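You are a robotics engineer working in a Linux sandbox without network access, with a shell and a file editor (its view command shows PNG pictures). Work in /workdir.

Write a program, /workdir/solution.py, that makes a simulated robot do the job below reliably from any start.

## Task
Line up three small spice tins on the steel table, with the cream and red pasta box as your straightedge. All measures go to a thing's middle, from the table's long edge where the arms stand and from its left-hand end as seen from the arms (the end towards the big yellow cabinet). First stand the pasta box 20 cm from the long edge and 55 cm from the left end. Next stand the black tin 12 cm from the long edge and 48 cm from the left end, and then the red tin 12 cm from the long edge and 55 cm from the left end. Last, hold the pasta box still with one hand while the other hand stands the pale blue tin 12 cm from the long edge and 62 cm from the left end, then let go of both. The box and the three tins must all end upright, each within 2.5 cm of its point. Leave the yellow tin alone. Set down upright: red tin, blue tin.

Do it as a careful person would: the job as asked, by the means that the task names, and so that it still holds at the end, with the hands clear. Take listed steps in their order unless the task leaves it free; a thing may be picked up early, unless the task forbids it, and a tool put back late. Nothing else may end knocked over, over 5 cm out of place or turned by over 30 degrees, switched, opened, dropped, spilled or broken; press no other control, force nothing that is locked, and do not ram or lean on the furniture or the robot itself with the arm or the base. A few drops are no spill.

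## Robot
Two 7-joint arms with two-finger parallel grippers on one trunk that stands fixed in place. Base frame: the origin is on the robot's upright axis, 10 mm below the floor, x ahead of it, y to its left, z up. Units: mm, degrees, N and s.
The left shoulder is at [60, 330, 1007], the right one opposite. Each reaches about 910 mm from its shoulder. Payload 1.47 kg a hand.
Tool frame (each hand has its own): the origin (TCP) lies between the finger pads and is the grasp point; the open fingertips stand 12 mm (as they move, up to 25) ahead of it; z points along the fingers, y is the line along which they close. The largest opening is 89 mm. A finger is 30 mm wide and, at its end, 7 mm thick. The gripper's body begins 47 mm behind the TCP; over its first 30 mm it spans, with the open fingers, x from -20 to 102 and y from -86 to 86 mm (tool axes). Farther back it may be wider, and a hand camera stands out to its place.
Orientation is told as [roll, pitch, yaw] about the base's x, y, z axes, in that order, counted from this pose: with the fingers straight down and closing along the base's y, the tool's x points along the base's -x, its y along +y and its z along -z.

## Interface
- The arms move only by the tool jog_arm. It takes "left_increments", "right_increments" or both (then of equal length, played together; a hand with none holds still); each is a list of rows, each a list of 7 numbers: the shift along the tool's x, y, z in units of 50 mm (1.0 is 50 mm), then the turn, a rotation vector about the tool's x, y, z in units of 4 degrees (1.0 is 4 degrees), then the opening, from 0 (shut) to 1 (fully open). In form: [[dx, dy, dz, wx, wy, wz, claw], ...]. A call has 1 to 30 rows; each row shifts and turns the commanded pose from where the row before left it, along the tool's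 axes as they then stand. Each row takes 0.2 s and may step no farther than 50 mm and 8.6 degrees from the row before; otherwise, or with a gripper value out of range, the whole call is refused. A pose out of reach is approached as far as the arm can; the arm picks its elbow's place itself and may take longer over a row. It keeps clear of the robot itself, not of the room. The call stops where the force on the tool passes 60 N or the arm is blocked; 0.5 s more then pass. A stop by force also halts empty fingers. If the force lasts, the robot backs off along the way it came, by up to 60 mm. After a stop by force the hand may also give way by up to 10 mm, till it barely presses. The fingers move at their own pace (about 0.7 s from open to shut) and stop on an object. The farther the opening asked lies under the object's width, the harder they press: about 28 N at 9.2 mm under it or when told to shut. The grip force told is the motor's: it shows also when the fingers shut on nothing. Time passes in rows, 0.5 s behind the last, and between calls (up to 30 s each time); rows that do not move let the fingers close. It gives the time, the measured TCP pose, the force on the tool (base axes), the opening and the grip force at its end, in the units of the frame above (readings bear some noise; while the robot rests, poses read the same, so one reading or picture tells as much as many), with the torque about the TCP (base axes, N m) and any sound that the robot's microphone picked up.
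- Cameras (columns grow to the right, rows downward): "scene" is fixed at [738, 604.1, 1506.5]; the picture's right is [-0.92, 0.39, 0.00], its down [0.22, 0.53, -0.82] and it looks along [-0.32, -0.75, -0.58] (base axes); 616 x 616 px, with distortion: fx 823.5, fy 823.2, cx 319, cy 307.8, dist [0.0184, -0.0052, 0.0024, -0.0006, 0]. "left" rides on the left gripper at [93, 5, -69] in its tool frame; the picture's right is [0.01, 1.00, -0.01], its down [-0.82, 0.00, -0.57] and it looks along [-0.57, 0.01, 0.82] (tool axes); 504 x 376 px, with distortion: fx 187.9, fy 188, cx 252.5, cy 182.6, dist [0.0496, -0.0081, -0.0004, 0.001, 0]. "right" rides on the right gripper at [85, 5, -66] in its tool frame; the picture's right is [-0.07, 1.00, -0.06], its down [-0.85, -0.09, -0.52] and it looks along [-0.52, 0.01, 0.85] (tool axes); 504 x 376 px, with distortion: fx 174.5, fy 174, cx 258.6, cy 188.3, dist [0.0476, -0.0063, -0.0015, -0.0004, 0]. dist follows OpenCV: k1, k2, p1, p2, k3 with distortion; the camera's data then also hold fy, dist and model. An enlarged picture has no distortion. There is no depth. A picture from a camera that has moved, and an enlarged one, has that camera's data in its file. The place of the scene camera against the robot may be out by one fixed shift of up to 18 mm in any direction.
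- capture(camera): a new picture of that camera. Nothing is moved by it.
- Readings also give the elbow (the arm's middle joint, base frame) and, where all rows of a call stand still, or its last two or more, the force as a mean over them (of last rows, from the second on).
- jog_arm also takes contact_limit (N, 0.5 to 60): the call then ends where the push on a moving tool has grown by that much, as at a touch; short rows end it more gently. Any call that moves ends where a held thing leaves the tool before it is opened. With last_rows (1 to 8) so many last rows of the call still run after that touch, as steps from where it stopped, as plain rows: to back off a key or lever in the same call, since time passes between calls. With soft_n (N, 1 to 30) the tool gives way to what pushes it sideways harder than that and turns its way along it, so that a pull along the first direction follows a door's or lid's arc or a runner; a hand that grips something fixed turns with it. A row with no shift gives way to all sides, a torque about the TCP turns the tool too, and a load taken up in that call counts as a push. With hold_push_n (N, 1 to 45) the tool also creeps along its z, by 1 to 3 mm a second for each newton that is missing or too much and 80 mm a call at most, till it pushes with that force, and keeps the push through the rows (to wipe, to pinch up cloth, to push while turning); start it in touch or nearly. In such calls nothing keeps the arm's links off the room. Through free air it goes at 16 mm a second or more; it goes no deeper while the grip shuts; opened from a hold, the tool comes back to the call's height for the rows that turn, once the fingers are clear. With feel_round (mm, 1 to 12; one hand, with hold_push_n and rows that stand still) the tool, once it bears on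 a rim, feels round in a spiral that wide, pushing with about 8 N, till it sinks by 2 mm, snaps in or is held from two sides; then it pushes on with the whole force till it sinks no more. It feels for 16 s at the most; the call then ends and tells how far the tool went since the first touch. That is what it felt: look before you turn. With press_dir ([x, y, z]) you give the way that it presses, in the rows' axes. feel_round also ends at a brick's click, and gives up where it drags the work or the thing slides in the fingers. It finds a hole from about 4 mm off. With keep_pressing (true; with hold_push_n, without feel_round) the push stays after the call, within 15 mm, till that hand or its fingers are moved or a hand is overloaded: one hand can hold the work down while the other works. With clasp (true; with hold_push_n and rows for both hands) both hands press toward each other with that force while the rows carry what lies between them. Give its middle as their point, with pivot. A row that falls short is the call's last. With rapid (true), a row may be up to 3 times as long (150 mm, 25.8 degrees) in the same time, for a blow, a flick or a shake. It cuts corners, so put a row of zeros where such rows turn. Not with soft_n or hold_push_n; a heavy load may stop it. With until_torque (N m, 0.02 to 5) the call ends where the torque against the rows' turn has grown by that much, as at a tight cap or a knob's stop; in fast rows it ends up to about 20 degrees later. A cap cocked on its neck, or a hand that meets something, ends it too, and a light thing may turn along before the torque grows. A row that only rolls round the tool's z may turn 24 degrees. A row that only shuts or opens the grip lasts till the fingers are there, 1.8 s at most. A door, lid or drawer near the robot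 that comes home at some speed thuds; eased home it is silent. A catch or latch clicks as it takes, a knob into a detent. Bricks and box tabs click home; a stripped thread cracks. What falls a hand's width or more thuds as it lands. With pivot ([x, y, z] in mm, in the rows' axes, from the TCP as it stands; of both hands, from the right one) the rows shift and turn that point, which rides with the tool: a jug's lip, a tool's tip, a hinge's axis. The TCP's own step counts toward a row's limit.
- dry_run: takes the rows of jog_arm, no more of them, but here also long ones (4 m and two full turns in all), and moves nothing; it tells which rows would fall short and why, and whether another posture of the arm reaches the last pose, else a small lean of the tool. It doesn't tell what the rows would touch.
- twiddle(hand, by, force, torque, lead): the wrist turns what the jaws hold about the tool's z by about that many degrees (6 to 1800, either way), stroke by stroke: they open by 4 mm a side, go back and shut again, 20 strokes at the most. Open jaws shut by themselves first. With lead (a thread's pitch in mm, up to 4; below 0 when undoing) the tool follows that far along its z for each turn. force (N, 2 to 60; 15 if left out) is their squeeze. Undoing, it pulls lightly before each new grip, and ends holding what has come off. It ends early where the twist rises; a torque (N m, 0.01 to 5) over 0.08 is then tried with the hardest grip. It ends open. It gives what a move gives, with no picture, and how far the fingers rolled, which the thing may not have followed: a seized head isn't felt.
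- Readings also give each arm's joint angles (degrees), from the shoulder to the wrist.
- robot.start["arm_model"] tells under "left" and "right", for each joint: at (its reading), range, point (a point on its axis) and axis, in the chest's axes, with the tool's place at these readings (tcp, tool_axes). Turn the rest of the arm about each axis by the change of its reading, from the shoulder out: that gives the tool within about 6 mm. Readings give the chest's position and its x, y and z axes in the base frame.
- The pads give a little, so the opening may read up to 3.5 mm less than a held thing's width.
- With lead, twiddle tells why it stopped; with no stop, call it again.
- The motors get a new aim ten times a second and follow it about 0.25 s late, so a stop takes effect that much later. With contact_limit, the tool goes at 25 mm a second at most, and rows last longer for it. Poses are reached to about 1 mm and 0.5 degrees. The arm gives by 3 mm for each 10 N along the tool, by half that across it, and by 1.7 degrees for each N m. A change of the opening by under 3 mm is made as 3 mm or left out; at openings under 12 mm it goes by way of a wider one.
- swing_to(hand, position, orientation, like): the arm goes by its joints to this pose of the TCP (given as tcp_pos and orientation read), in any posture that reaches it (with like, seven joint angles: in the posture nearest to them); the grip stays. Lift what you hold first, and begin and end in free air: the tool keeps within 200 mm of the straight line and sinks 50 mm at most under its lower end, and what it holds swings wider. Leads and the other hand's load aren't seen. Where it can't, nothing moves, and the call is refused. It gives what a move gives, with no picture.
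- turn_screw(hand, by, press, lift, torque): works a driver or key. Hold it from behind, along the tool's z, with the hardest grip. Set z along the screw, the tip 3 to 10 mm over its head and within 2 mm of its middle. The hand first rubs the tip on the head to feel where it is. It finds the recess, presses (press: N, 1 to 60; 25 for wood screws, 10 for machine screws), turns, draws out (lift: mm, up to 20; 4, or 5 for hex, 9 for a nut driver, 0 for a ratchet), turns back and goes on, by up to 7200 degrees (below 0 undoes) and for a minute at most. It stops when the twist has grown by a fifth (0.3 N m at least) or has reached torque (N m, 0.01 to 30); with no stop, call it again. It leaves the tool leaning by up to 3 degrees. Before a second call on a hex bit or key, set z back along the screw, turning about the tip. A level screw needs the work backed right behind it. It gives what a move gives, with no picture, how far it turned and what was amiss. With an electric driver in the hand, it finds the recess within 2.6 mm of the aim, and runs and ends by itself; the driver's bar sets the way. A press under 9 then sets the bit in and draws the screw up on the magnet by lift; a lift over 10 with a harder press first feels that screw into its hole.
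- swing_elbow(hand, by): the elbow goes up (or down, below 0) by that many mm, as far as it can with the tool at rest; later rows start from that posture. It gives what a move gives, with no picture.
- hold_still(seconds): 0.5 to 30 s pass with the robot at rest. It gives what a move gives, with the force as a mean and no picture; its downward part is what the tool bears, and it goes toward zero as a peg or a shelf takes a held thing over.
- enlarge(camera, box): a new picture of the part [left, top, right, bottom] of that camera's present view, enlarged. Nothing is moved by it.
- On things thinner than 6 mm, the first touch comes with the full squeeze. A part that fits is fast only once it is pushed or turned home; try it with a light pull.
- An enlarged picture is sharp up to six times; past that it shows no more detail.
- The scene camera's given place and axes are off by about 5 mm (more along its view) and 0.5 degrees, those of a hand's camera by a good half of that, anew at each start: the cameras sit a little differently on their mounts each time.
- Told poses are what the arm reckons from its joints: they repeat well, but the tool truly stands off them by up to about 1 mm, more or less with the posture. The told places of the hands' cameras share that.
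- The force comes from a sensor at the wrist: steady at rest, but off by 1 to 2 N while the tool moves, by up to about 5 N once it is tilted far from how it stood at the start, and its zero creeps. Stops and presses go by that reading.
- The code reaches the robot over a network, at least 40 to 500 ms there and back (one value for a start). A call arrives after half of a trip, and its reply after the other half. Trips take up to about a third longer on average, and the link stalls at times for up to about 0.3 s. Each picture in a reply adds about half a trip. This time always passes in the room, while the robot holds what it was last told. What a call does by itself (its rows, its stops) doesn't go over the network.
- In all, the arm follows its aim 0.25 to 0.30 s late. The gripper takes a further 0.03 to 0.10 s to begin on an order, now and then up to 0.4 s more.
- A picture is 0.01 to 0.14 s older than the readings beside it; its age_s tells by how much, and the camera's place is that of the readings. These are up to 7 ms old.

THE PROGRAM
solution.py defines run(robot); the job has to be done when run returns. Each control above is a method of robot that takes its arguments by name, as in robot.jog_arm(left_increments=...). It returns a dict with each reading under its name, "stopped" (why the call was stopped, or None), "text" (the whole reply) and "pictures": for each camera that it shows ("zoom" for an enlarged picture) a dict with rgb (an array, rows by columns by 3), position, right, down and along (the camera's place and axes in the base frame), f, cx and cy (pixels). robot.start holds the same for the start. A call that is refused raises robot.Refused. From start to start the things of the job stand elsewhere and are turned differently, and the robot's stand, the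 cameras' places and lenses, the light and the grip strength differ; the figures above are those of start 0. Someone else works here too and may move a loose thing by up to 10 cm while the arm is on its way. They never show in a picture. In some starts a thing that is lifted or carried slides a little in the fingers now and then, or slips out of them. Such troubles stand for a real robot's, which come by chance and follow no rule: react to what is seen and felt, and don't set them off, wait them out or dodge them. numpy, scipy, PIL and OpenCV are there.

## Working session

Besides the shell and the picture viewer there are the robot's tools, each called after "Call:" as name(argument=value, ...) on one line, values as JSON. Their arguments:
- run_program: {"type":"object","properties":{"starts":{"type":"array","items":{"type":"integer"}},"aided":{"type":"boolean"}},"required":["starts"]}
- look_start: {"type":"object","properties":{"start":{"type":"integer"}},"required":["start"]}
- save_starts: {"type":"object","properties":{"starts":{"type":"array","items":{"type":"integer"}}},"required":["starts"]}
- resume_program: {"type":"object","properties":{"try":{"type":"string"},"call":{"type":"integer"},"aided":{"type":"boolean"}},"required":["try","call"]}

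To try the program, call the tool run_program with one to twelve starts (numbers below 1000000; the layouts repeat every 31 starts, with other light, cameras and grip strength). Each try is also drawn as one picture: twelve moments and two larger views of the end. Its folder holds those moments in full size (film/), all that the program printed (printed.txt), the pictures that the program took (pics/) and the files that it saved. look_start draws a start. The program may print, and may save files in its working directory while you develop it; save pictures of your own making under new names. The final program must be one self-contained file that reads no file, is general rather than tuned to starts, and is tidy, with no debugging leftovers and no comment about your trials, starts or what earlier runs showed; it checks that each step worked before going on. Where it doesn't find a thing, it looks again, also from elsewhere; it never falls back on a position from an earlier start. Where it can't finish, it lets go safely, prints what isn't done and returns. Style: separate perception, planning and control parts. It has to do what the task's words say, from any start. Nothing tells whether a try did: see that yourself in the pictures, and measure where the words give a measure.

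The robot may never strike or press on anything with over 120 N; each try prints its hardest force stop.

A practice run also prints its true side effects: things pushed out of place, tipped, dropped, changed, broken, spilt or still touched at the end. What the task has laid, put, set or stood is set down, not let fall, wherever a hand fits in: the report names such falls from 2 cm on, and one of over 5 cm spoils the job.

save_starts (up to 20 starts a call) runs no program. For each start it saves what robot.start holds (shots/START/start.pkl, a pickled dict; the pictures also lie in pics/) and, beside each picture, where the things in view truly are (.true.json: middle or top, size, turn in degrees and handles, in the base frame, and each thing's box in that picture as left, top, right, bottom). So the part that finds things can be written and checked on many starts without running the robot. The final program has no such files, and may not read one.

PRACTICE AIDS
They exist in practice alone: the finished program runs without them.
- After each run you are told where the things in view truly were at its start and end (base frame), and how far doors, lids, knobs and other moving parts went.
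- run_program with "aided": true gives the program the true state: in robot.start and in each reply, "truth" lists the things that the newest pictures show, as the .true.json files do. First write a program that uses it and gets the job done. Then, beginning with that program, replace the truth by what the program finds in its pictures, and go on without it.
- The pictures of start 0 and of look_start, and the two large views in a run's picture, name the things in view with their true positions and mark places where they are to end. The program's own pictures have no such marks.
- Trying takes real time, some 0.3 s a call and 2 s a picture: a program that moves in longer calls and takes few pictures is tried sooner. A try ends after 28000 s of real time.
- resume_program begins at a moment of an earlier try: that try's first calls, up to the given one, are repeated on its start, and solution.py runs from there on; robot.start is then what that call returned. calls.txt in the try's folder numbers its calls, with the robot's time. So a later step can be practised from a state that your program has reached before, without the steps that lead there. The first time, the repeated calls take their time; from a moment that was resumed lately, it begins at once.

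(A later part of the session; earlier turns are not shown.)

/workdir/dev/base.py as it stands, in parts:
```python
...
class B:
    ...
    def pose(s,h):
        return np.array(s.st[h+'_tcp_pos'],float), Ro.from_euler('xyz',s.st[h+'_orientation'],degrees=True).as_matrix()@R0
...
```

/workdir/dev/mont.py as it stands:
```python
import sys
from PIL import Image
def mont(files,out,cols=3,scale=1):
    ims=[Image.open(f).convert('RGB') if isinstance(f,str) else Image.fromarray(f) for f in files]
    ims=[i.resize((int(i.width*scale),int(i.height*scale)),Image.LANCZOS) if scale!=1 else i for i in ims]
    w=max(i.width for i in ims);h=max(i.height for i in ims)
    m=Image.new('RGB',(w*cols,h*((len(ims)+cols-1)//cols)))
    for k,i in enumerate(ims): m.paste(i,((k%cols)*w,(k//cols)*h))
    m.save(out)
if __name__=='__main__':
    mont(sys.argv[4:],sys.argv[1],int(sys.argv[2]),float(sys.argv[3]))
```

Call:
run_program(starts=[0,2,6,7,9,12,13,14,16,17,18,19])

```text
start 0: the program ran to its end; ended at 18 s after 13 calls; force stops 0; side effects: none; picture: runs/005_start0/film.png
truly, at the start (base frame, mm): pasta box middle [617.0, 168.0, 1008.0], turned 87.0 degrees; sorting table edge top [563.0, -302.0, 910.0], turned 87.0 degrees; pepper tin middle [545.0, 215.0, 941.0], turned 106.0 degrees; chilli powder tin middle [505.0, 84.0, 941.0], turned 77.0 degrees; aniseed tin middle [513.0, -307.0, 941.0], turned -78.0 degrees; passata bottle middle [502.0, -458.0, 1020.0], turned -123.0 degrees
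truly, at the end (base frame, mm): pasta box middle [617.0, 168.0, 1008.0], turned 87.0 degrees; sorting table edge top [563.0, -302.0, 910.0], turned 87.0 degrees; pepper tin middle [545.0, 215.0, 941.0], turned 106.0 degrees; chilli powder tin middle [505.0, 84.0, 941.0], turned 77.0 degrees; aniseed tin middle [513.0, -307.0, 941.0], turned -78.0 degrees; passata bottle middle [502.0, -458.0, 1020.0], turned -123.0 degrees

start 2: the program ran to its end; ended at 19 s after 13 calls; force stops 0; side effects: none; picture: runs/005_start2/film.png
truly, at the start (base frame, mm): pasta box middle [619.0, 158.0, 990.0], turned 88.0 degrees; sorting table edge top [563.0, -242.0, 900.0], turned 88.0 degrees; pepper tin middle [513.0, 203.0, 931.0], turned 35.0 degrees; chilli powder tin middle [485.0, 118.0, 931.0], turned -79.0 degrees; aniseed tin middle [501.0, -313.0, 931.0], turned -74.0 degrees; passata bottle middle [542.0, 399.0, 1010.0], turned 160.0 degrees; vinegar bottle middle [606.0, -437.0, 1020.0], turned 38.0 degrees
truly, at the end (base frame, mm): pasta box middle [619.0, 158.0, 990.0], turned 88.0 degrees; sorting table edge top [563.0, -242.0, 900.0], turned 88.0 degrees; pepper tin middle [513.0, 203.0, 931.0], turned 35.0 degrees; chilli powder tin middle [485.0, 118.0, 931.0], turned -79.0 degrees; aniseed tin middle [501.0, -313.0, 931.0], turned -74.0 degrees; passata bottle middle [542.0, 399.0, 1010.0], turned 160.0 degrees

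start 6: the program ran to its end; ended at 20 s after 13 calls; force stops 0; side effects: none; picture: runs/005_start6/film.png
truly, at the start (base frame, mm): pasta box middle [778.0, 190.0, 1003.0], turned 87.0 degrees; sorting table edge top [612.0, -257.0, 903.0], turned 87.0 degrees; pepper tin middle [617.0, 124.0, 934.0], turned -48.0 degrees; chilli powder tin middle [527.0, 75.0, 934.0], turned -9.0 degrees; aniseed tin middle [668.0, -243.0, 934.0], turned 109.0 degrees; vinegar bottle middle [528.0, -425.0, 1023.0], turned 78.0 degrees; passata bottle middle [581.0, 339.0, 1013.0], turned -68.0 degrees
truly, at the end (base frame, mm): pasta box middle [778.0, 190.0, 1003.0], turned 87.0 degrees; sorting table edge top [612.0, -257.0, 903.0], turned 87.0 degrees; pepper tin middle [617.0, 124.0, 934.0], turned -48.0 degrees; chilli powder tin middle [527.0, 75.0, 934.0], turned -9.0 degrees; aniseed tin middle [668.0, -243.0, 934.0], turned 109.0 degrees; passata bottle middle [581.0, 339.0, 1013.0], turned -68.0 degrees; vinegar bottle middle [528.0, -425.0, 1023.0], turned 78.0 degrees

start 7: the program ran to its end; ended at 17 s after 13 calls; force stops 0; side effects: none; picture: runs/005_start7/film.png
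truly, at the start (base frame, mm): pasta box middle [765.0, 109.0, 992.0], turned 84.0 degrees; sorting table edge top [593.0, -271.0, 896.0], turned 84.0 degrees; pepper tin middle [669.0, 131.0, 927.0], turned 59.0 degrees; chilli powder tin middle [521.0, 55.0, 927.0], turned 31.0 degrees; aniseed tin middle [615.0, -389.0, 927.0], turned -143.0 degrees
truly, at the end (base frame, mm): pasta box middle [765.0, 109.0, 992.0], turned 84.0 degrees; sorting table edge top [593.0, -271.0, 896.0], turned 84.0 degrees; pepper tin middle [669.0, 131.0, 927.0], turned 59.0 degrees; chilli powder tin middle [521.0, 55.0, 927.0], turned 31.0 degrees; aniseed tin middle [615.0, -389.0, 927.0], turned -143.0 degrees

start 9: the program ran to its end; ended at 19 s after 13 calls; force stops 0; side effects: none; picture: runs/005_start9/film.png
truly, at the start (base frame, mm): pasta box middle [685.0, 147.0, 988.0], turned 90.0 degrees; sorting table edge top [533.0, -298.0, 900.0], turned 90.0 degrees; pepper tin middle [528.0, 166.0, 931.0], turned -83.0 degrees; chilli powder tin middle [468.0, 55.0, 931.0], turned -43.0 degrees; aniseed tin middle [600.0, -350.0, 931.0], turned 70.0 degrees; passata bottle middle [606.0, 335.0, 1010.0], turned -99.0 degrees
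truly, at the end (base frame, mm): pasta box middle [685.0, 147.0, 988.0], turned 90.0 degrees; sorting table edge top [533.0, -298.0, 900.0], turned 90.0 degrees; pepper tin middle [528.0, 166.0, 931.0], turned -83.0 degrees; chilli powder tin middle [468.0, 55.0, 931.0], turned -43.0 degrees; aniseed tin middle [600.0, -350.0, 931.0], turned 70.0 degrees; passata bottle middle [606.0, 335.0, 1010.0], turned -99.0 degrees

start 12: the program ran to its end; ended at 22 s after 13 calls; force stops 0; side effects: none; picture: runs/005_start12/film.png
truly, at the start (base frame, mm): pasta box middle [647.0, 256.0, 990.0], turned 93.0 degrees; sorting table edge top [573.0, -247.0, 893.0], turned 93.0 degrees; pepper tin middle [504.0, 128.0, 924.0], turned 79.0 degrees; chilli powder tin middle [483.0, 48.0, 924.0], turned -145.0 degrees; aniseed tin middle [641.0, -224.0, 924.0], turned -13.0 degrees
truly, at the end (base frame, mm): pasta box middle [647.0, 256.0, 990.0], turned 93.0 degrees; sorting table edge top [573.0, -247.0, 893.0], turned 93.0 degrees; pepper tin middle [504.0, 128.0, 924.0], turned 79.0 degrees; chilli powder tin middle [483.0, 48.0, 924.0], turned -145.0 degrees; aniseed tin middle [641.0, -224.0, 924.0], turned -13.0 degrees

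start 13: the program ran to its end; ended at 17 s after 13 calls; force stops 0; side effects: none; picture: runs/005_start13/film.png
truly, at the start (base frame, mm): pasta box middle [701.0, 94.0, 1001.0], turned 88.0 degrees; sorting table edge top [575.0, -311.0, 900.0], turned 88.0 degrees; pepper tin middle [610.0, 136.0, 931.0], turned -94.0 degrees; chilli powder tin middle [510.0, -61.0, 931.0], turned -97.0 degrees; aniseed tin middle [562.0, -362.0, 931.0], turned -108.0 degrees; water bottle middle [536.0, 280.0, 1040.0], turned -4.0 degrees; milk carton middle [694.0, -490.0, 1004.0], turned -36.0 degrees; water bottle middle [795.0, -367.0, 1040.0], turned 28.0 degrees; plum tomato middle [552.0, -665.0, 934.0], turned 131.0 degrees
truly, at the end (base frame, mm): pasta box middle [701.0, 94.0, 1001.0], turned 88.0 degrees; sorting table edge top [575.0, -311.0, 900.0], turned 88.0 degrees; pepper tin middle [610.0, 136.0, 931.0], turned -94.0 degrees; chilli powder tin middle [510.0, -61.0, 931.0], turned -97.0 degrees; aniseed tin middle [562.0, -362.0, 931.0], turned -108.0 degrees; water bottle middle [536.0, 280.0, 1040.0], turned -4.0 degrees

start 14: the program ran to its end; ended at 18 s after 13 calls; force stops 0; side effects: none; picture: runs/005_start14/film.png
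truly, at the start (base frame, mm): pasta box middle [684.0, 156.0, 987.0], turned 90.0 degrees; sorting table edge top [568.0, -238.0, 897.0], turned 90.0 degrees; pepper tin middle [601.0, 144.0, 928.0], turned -80.0 degrees; chilli powder tin middle [531.0, 121.0, 928.0], turned 90.0 degrees; aniseed tin middle [594.0, -306.0, 928.0], turned -71.0 degrees
truly, at the end (base frame, mm): pasta box middle [684.0, 156.0, 987.0], turned 90.0 degrees; sorting table edge top [568.0, -238.0, 897.0], turned 90.0 degrees; pepper tin middle [601.0, 144.0, 928.0], turned -80.0 degrees; chilli powder tin middle [531.0, 121.0, 928.0], turned 90.0 degrees; aniseed tin middle [594.0, -306.0, 928.0], turned -71.0 degrees

start 16: the program ran to its end; ended at 22 s after 13 calls; force stops 0; side effects: none; picture: runs/005_start16/film.png
truly, at the start (base frame, mm): pasta box middle [771.0, -11.0, 1007.0], turned 84.0 degrees; sorting table edge top [546.0, -342.0, 906.0], turned 84.0 degrees; pepper tin middle [655.0, -7.0, 937.0], turned 24.0 degrees; chilli powder tin middle [572.0, -21.0, 937.0], turned -124.0 degrees; aniseed tin middle [582.0, -479.0, 937.0], turned 119.0 degrees; milk carton middle [629.0, 257.0, 1006.0], turned -106.0 degrees
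truly, at the end (base frame, mm): pasta box middle [771.0, -11.0, 1007.0], turned 84.0 degrees; sorting table edge top [546.0, -342.0, 906.0], turned 84.0 degrees; pepper tin middle [655.0, -7.0, 937.0], turned 24.0 degrees; chilli powder tin middle [572.0, -21.0, 937.0], turned -124.0 degrees; aniseed tin middle [582.0, -479.0, 937.0], turned 119.0 degrees; milk carton middle [629.0, 257.0, 1006.0], turned -106.0 degrees

start 17: the program ran to its end; ended at 17 s after 13 calls; force stops 0; side effects: none; picture: runs/005_start17/film.png
truly, at the start (base frame, mm): pasta box middle [704.0, 181.0, 997.0], turned 83.0 degrees; sorting table edge top [500.0, -348.0, 896.0], turned 83.0 degrees; pepper tin middle [575.0, 97.0, 927.0], turned -82.0 degrees; chilli powder tin middle [504.0, -8.0, 927.0], turned -154.0 degrees; aniseed tin middle [558.0, -342.0, 927.0], turned -1.0 degrees; passata bottle middle [640.0, -49.0, 1006.0], turned 32.0 degrees
truly, at the end (base frame, mm): pasta box middle [704.0, 181.0, 997.0], turned 83.0 degrees; sorting table edge top [500.0, -348.0, 896.0], turned 83.0 degrees; pepper tin middle [575.0, 97.0, 927.0], turned -82.0 degrees; chilli powder tin middle [504.0, -8.0, 927.0], turned -154.0 degrees; aniseed tin middle [558.0, -342.0, 927.0], turned -1.0 degrees; passata bottle middle [640.0, -49.0, 1006.0], turned 32.0 degrees

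start 18: the program ran to its end; ended at 17 s after 13 calls; force stops 0; side effects: none; picture: runs/005_start18/film.png
truly, at the start (base frame, mm): pasta box middle [731.0, 43.0, 1002.0], turned 87.0 degrees; sorting table edge top [591.0, -321.0, 905.0], turned 87.0 degrees; pepper tin middle [599.0, 105.0, 936.0], turned -178.0 degrees; chilli powder tin middle [531.0, 35.0, 936.0], turned 88.0 degrees; aniseed tin middle [637.0, -399.0, 936.0], turned -157.0 degrees; coffee brick middle [651.0, 251.0, 976.0], turned 119.0 degrees
truly, at the end (base frame, mm): pasta box middle [731.0, 43.0, 1002.0], turned 87.0 degrees; sorting table edge top [591.0, -321.0, 905.0], turned 87.0 degrees; pepper tin middle [599.0, 105.0, 936.0], turned -178.0 degrees; chilli powder tin middle [531.0, 35.0, 936.0], turned 88.0 degrees; aniseed tin middle [637.0, -399.0, 936.0], turned -157.0 degrees

start 19: the program ran to its end; ended at 17 s after 13 calls; force stops 0; side effects: none; picture: runs/005_start19/film.png
truly, at the start (base frame, mm): pasta box middle [739.0, 108.0, 979.0], turned 84.0 degrees; sorting table edge top [592.0, -312.0, 890.0], turned 84.0 degrees; pepper tin middle [650.0, 191.0, 921.0], turned 31.0 degrees; chilli powder tin middle [556.0, 85.0, 921.0], turned 26.0 degrees; aniseed tin middle [649.0, -383.0, 921.0], turned -29.0 degrees
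truly, at the end (base frame, mm): pasta box middle [739.0, 108.0, 979.0], turned 84.0 degrees; sorting table edge top [592.0, -312.0, 890.0], turned 84.0 degrees; pepper tin middle [650.0, 191.0, 921.0], turned 31.0 degrees; chilli powder tin middle [556.0, 85.0, 921.0], turned 26.0 degrees; aniseed tin middle [649.0, -383.0, 921.0], turned -29.0 degrees
```

```bash
cd /workdir; python3 dev/mont.py dev/v.png 4 1 $(ls runs/005_start13/pics/0*_{left,right}.png | grep -v 000_) $(ls runs/005_start16/pics/0*_{left,right}.png | grep -v 000_)
```

```text
(no output)
```

View /workdir/dev/v.png

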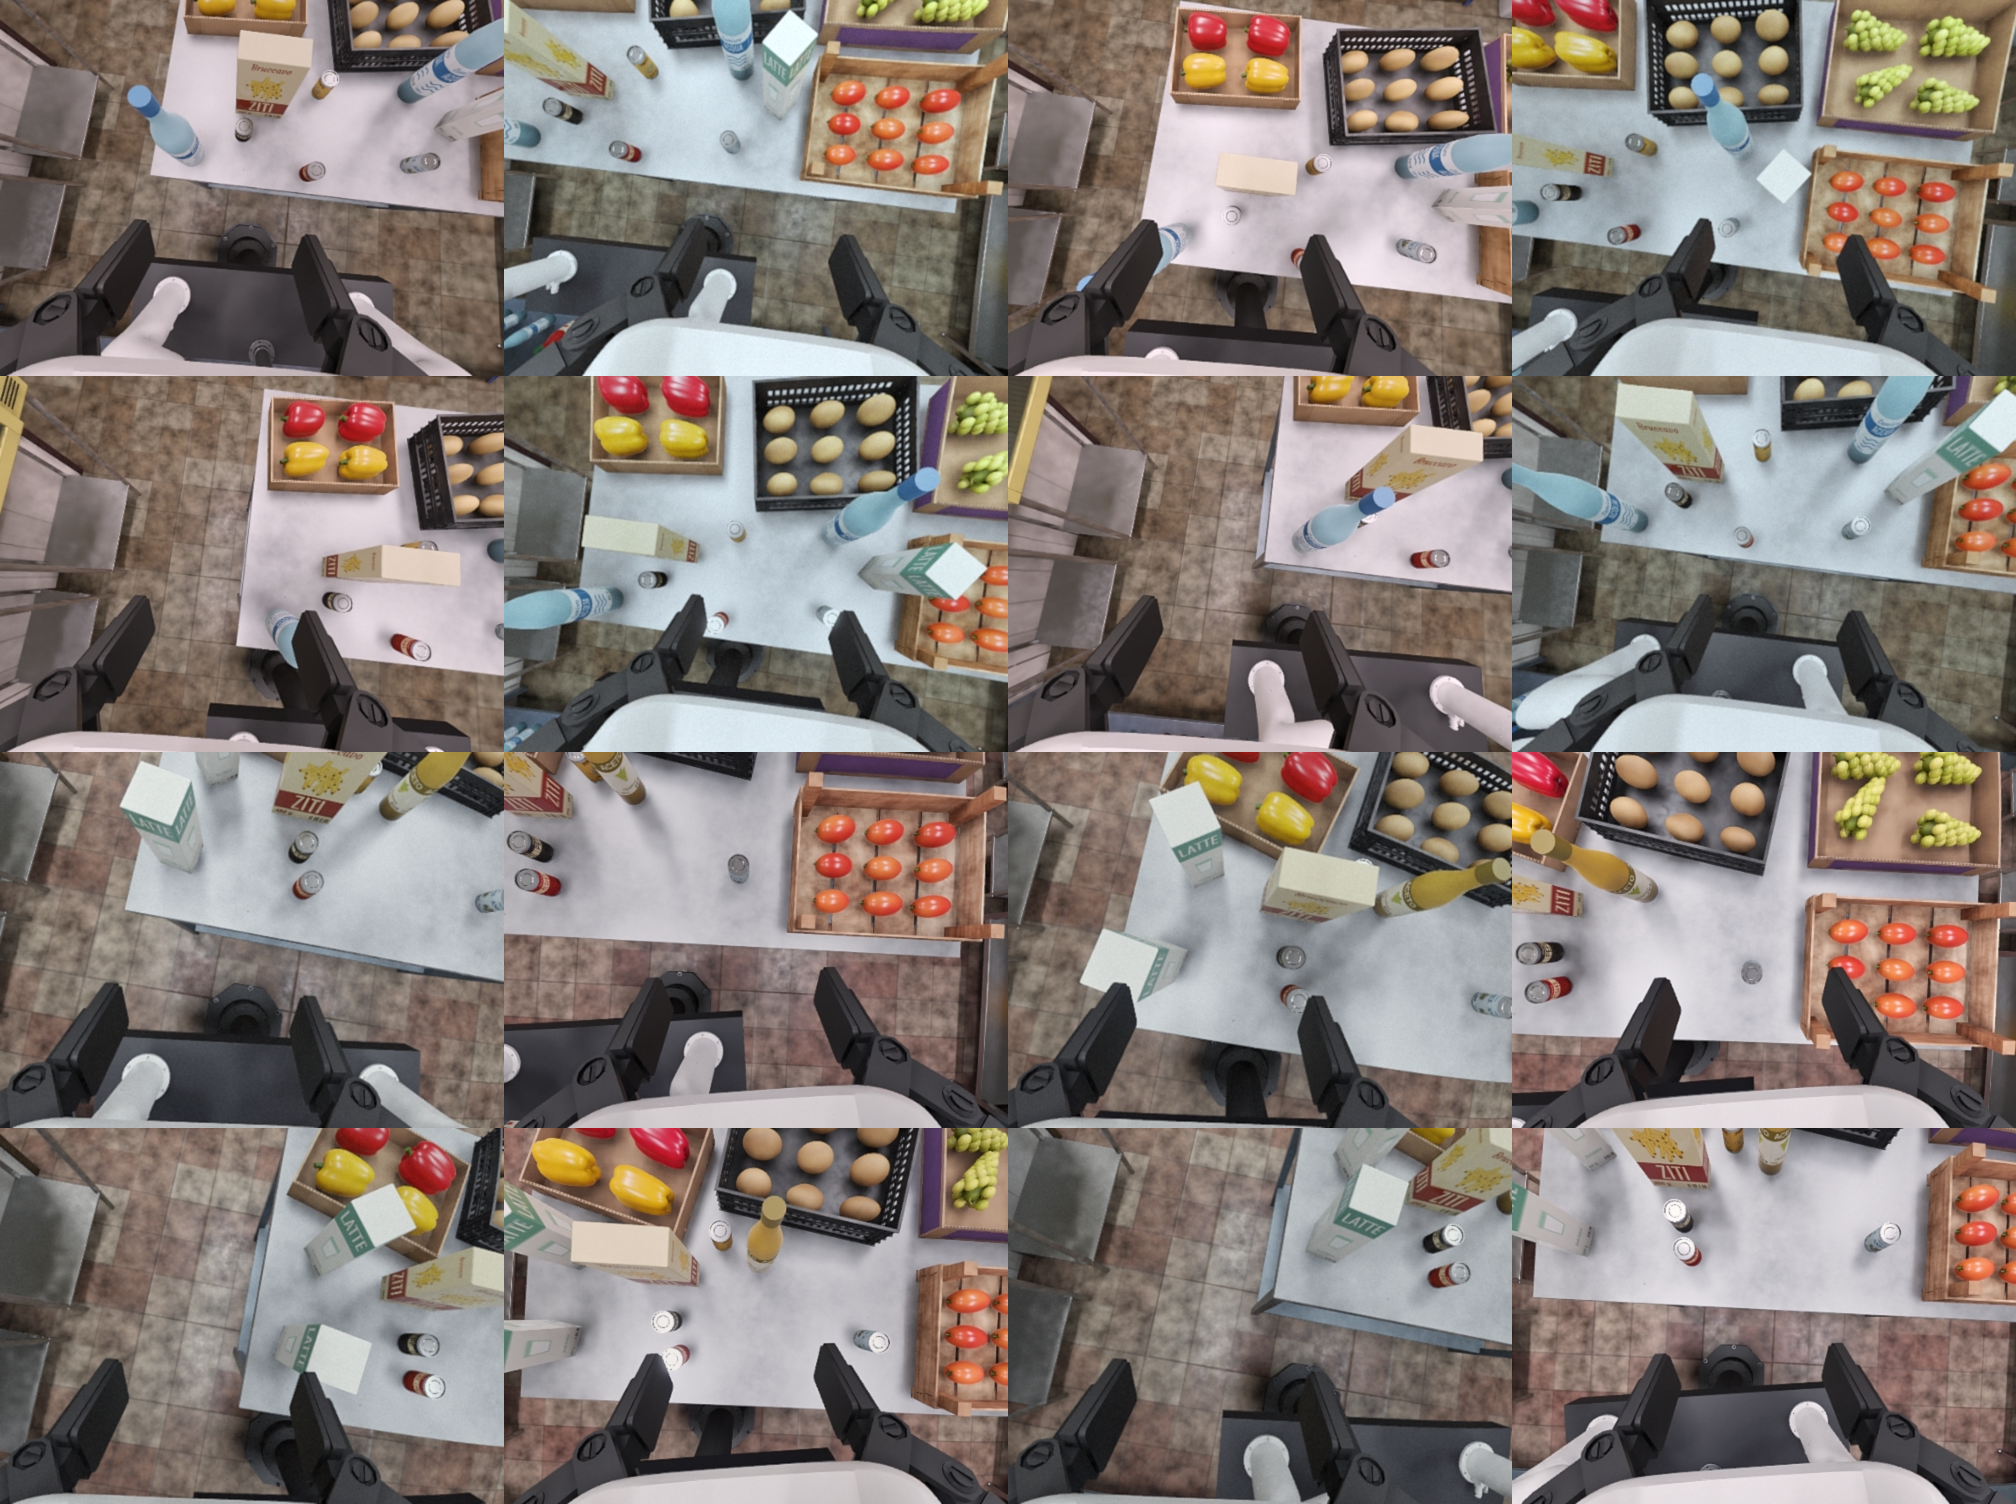

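```bash
cd /workdir && mkdir -p src && cat > src/10_model.py <<'E'
"""Line up three spice tins in front of the pasta box on the steel table.

Parts: the robot's geometry, perception (pictures to a model of the table top),
planning (grasps and paths in that model), control (moves with checks) and the task.
Units are mm, degrees and N, in the base frame.
"""
from dataclasses import dataclass, field, replace

import cv2
import numpy as np
from scipy import ndimage, optimize, signal
from scipy.spatial.transform import Rotation

# Where each thing's middle is to stand: (from the long edge, from the left end).
GOALS = {"box": (200, 550), "black": (120, 480), "red": (120, 550), "blue": (120, 620)}
TIN_DIAMETER, TIN_HEIGHT = 48.0, 62.0


class Trouble(Exception):
    """A step did not work out as planned."""


# =====================================================================================
# Geometry of the robot
#
# A hand's pose is [x, y, z, heading, lean]. The fingers always close along a level line.
# Heading is the compass direction of the hand's camera side; lean swings the fingers
# from straight down towards that side.
# =====================================================================================

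HANDS = ("left", "right")
OTHER = {"left": "right", "right": "left"}
SHOULDER = {"left": np.array([60.0, 330.0, 1007.0]), "right": np.array([60.0, -330.0, 1007.0])}
UPPER_ARM, FOREARM, WRIST_OFFSET, HAND_LENGTH = 297.7, 351.2, 76.0, 247.0
MAX_OPENING = 89.0
UP = np.array([0.0, 0.0, 1.0])
FINGERS_DOWN = np.diag([-1.0, 1.0, -1.0])


def norm(vector):
    return np.linalg.norm(vector, axis=-1)


def unit(vector):
    return vector / np.maximum(norm(vector), 1e-9)[..., None]


def dot(a, b):
    return np.sum(a * b, axis=-1)


def across(vector, axis):
    """The unit direction of the part of vector that is square to the unit axis."""
    return unit(vector - dot(vector, axis)[..., None] * axis)


def wrap(angle, period=360.0):
    return (angle + period / 2) % period - period / 2


def level(heading):
    """The level unit vector with this compass direction."""
    angle = np.radians(heading)
    return np.stack([np.cos(angle), np.sin(angle), np.zeros_like(angle)], axis=-1)


def bearing(vector):
    return np.degrees(np.arctan2(vector[..., 1], vector[..., 0]))


def tool_axes(pose):
    """The tool's x, y and z axes as columns, for any array of poses."""
    ahead, lean = level(pose[..., 3]), np.radians(pose[..., 4])[..., None]
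    x = ahead * np.cos(lean) + UP * np.sin(lean)
    z = ahead * np.sin(lean) - UP * np.cos(lean)
    return np.stack([x, np.cross(z, x), z], axis=-1)


def unwound(hand, position, heading):
    """The heading counted so that turning evenly towards it never passes the wrist's end stop."""
    outward = bearing(position - SHOULDER[hand])
    return outward + wrap(heading - outward)


def fingertip(opening):
    """How far the fingertips stand ahead of the TCP; the linkage swings them out as they shut."""
    return np.sqrt(54.7 ** 2 - (opening / 2 - 9.5) ** 2) - 29.0


def hand_spheres(opening, camera):
    """Spheres [x, y, z, radius] that fill the gripper and its camera, in the tool frame."""
    tip, half = fingertip(opening), opening / 2
    housing = np.asarray(camera) + [7, 0, -12]
    strut = np.array([35.0, 0.0, -122.0])
    spheres = [[*housing, 21], [*(0.6 * housing + 0.4 * strut), 10], [*(0.3 * housing + 0.7 * strut), 10],
               [0, 0, -163, 46], [0, 0, -205, 42], [0, 0, -HAND_LENGTH, 42]]
    for side in (-1, 1):
        spheres += [[x, side * (half + 7), tip - back, 7.5] for x in (-9, 9) for back in (6, 19, 32)]
        spheres += [[0, side * (half + 10), tip - 47, 13], [0, side * (half + 25), tip - 62, 13],
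                    [0, side * (half + 29), -66, 15]]
        spheres += [[x, side * y, -62, 17] for x in (-11, 11) for y in (12, 36)]
        spheres += [[0, side * 22, -92, 31], [0, side * 14, -125, 37]]
    return np.array(spheres, float)


def arm_posture(hand, pose):
    """Spheres along the wrist and forearm with the elbow up, and the slack (about mm) left
    before the arm is stretched or a wrist joint is at its end."""
    axes = tool_axes(pose)
    x, z = axes[..., 0], axes[..., 2]
    shoulder = SHOULDER[hand]
    back = pose[..., :3] - HAND_LENGTH * z
    elbow = shoulder + 200 * UP
    for _ in range(3):
        offset = across(elbow + 75 * UP - back, z)
        wrist = back + WRIST_OFFSET * offset
        span = norm(wrist - shoulder)
        line = unit(wrist - shoulder)
        along = np.clip((span ** 2 + UPPER_ARM ** 2 - FOREARM ** 2) / (2 * span), -UPPER_ARM, UPPER_ARM)
        elbow = shoulder + along[..., None] * line + np.sqrt(UPPER_ARM ** 2 - along ** 2)[..., None] * across(UP, line)
    roll = np.degrees(np.arccos(np.clip(-dot(offset, x), -1, 1)))
    bend = np.degrees(np.arccos(np.clip(dot(unit(wrist - elbow - 75 * UP), z), -1, 1)))
    slack = np.minimum.reduce([UPPER_ARM + FOREARM - span, span - 200, 2 * (165 - roll), 2 * (bend - 10)])
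    centres = [(wrist + back) / 2 + 15 * z] + [wrist + part * (elbow - wrist) for part in (0, 0.2, 0.4, 0.6, 0.8)]
    radii = np.broadcast_to(np.array([46.0, 62, 58, 52, 50, 50])[:, None], slack.shape + (6, 1))
    return np.concatenate([np.stack(centres, axis=-2), radii], axis=-1), slack


def riding(pose, spheres):
    """Tool-frame spheres in the base frame, for any array of poses."""
    centres = pose[..., None, :3] + spheres[:, :3] @ np.swapaxes(tool_axes(pose), -1, -2)
    return np.concatenate([centres, np.broadcast_to(spheres[:, 3:], centres.shape[:-1] + (1,))], axis=-1)


E
cat > src/20_view.py <<'E'
# =====================================================================================
# Perception
# =====================================================================================

def disc(radius):
    return cv2.getStructuringElement(cv2.MORPH_ELLIPSE, (2 * radius + 1, 2 * radius + 1))


def morph(mask, operation, radius):
    return cv2.morphologyEx(mask.astype(np.uint8), operation, disc(radius)).astype(bool)


def blur(image, sigma):
    return cv2.GaussianBlur(np.asarray(image, np.float32), (0, 0), sigma)


def sample(image, pixels):
    """The image's values at an array of [column, row] places; 0 outside it."""
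    flat = pixels.reshape(-1, 2).astype(np.float32)
    padded = np.resize(flat, (len(flat) // 1024 + 1, 1024, 2))
    values = cv2.remap(np.asarray(image, np.float32), padded, None, cv2.INTER_LINEAR)
    return values.reshape(-1, *image.shape[2:])[:len(flat)].reshape(pixels.shape[:-1] + image.shape[2:])


class View:
    """One picture with its camera, the part that the robot leaves open, and the bare table in it.

    colour holds [lightness, redness, yellowness] as logarithms against the table's own
    colour, which takes out the camera's brightness and colour cast.
    """

    def __init__(self, picture, robot_spheres):
        self.origin = np.array(picture["position"], float)
        self.axes = np.array([picture["right"], picture["down"], picture["along"]], float)
        self.focal = np.array([picture["f"], picture.get("fy", picture["f"])], float)
        self.centre = np.array([picture["cx"], picture["cy"]], float)
        self.distortion = np.array(picture.get("dist", np.zeros(5)), float)
        red, green, blue = np.moveaxis(np.log(np.asarray(picture["rgb"], np.float32) + 12), -1, 0)
        self.colour = np.dstack([(red + green + blue) / 3, red - green, (red + green) / 2 - blue])
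        self.open = ~self._covered(robot_spheres)
        self.bare = self._bare_table()

    def project(self, points):
        """[column, row] of each point; far outside the picture for those out of view."""
        local = (points - self.origin) @ self.axes.T
        depth = np.maximum(local[..., 2], 1e-3)
        x, y = local[..., 0] / depth, local[..., 1] / depth
        shrink = np.minimum(1, 2.5 / np.maximum(np.hypot(x, y), 1e-9))
        x, y = x * shrink, y * shrink
        k1, k2, p1, p2 = self.distortion[:4]
        r2 = x * x + y * y
        gain = 1 + k1 * r2 + k2 * r2 * r2
        bent = np.stack([x * gain + 2 * p1 * x * y + p2 * (r2 + 2 * x * x),
                         y * gain + 2 * p2 * x * y + p1 * (r2 + 2 * y * y)], axis=-1)
        return bent * self.focal + self.centre

    def rays(self, pixels):
        matrix = np.array([[self.focal[0], 0, self.centre[0]], [0, self.focal[1], self.centre[1]], [0, 0, 1]])
        flat = cv2.undistortPoints(np.array(pixels, float).reshape(-1, 1, 2), matrix, self.distortion)[:, 0]
        return np.column_stack([flat, np.ones(len(flat))]) @ self.axes

    def sees(self, points):
        return sample(self.open, self.project(points)) > 0.99

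    def outline(self, points):
        """The mask of the convex body with these corner points."""
        mask = np.zeros(self.colour.shape[:2], np.uint8)
        cv2.fillConvexPoly(mask, cv2.convexHull(np.round(self.project(points)).astype(np.int32)), 1)
        return mask.astype(bool)

    def _covered(self, spheres):
        mask = np.zeros(self.colour.shape[:2], bool)
        turn = np.linspace(0, 2 * np.pi, 16, endpoint=False)[:, None]
        for *centre, radius in spheres:
            sight = centre - self.origin
            if sight @ self.axes[2] > 0.5 * radius and norm(sight) > 1.5 * radius:
                side = across(self.axes[0], unit(sight))
                ring = np.cos(turn) * side + np.sin(turn) * np.cross(unit(sight), side)
                mask |= self.outline(centre + (radius + 6) * ring)
        return mask

    def _bare_table(self):
        """Large, smooth patches of the commonest bright colour. Also balances colour on it."""
        soft = blur(self.colour, 1.0)
        soft[..., 1:] = blur(self.colour, 1.6)[..., 1:]
        slope = np.sqrt(sum((cv2.Sobel(soft, cv2.CV_32F, *order) / 8) ** 2 for order in ((1, 0), (0, 1))).sum(-1))
        bright = self.open & (soft[..., 0] > np.percentile(soft[..., 0][self.open], 92) - 0.3)
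        calm = bright & (slope <= np.percentile(slope[bright], 60))
        white = np.median(soft[calm], axis=0)
        self.colour -= white
        soft -= white
        limit = max(0.009, 3.2 * np.median(slope[calm])) * np.exp(-1.2 * np.minimum(soft[..., 0], 0))
        plain = self.open & (slope < limit) & (norm(soft[..., 1:]) < 0.06) & (soft[..., 0] > -0.6)
        labels, count = ndimage.label(morph(plain, cv2.MORPH_OPEN, 2))
        areas = np.bincount(labels.ravel())
        areas[0] = 0
        return (areas > 0.12 * areas.max())[labels]


E
cat > dev/load.py <<'E'
import glob,json,pickle,sys,os,time
import numpy as np
from PIL import Image
sys.path.insert(0,'/workdir/dev')
from mont import mont
src=''.join(open(f).read() for f in sorted(glob.glob('/workdir/src/*.py')))
open('/workdir/dev/sol.py','w').write(src)
from sol import *
import sol
np.set_printoptions(precision=1,suppress=True,linewidth=200)
SURVEYS={int(d.split('start')[1]):d for d in glob.glob('/workdir/runs/00[45]_start*')}
def pic(f):
    p=json.load(open(f[:-4]+'.json')); p['rgb']=np.array(Image.open(f).convert('RGB')); return p
def truth(s):
    th={}
    for f in glob.glob(f'/workdir/shots/{s}/pics/*.true.json'):
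        for t in json.load(open(f))['things']: th[t['name']]=t
    return th
def old_views(s):
    d=SURVEYS[s]; log=pickle.load(open(d+'/log.pkl','rb'))[2:]
    fs=[f for f in sorted(glob.glob(d+'/pics/*.png')) if '000_' not in f and 'zoom' not in f]
    out=[]
    for f,(h,t,st) in zip(fs,log):
        p=pic(f); pose=np.array(t,float); pose[:3]=st[h+'_tcp_pos']
        cam=(p['position']-pose[:3])@tool_axes(pose)
        v=View(p,np.vstack([riding(pose,hand_spheres(89,cam)),arm_posture(h,pose)[0]])); v.rgb=p['rgb']; v.cam=cam; out.append(v)
    return out
def show_masks(vs):
    ims=[]
    for v in vs:
        im=v.rgb.copy(); im[v.bare]=im[v.bare]*[.6,1,.5]; im[~v.open]=im[~v.open]*[.5,.5,.5]+[0,0,110]; ims.append(im)
    return ims
E
python3 - <<'E'
import sys; sys.path.insert(0,'dev')
from load import *
mont([i[:300] for i in show_masks(old_views(13)+old_views(16))],'dev/v.png',4)
E
```

```text
(no output)
```

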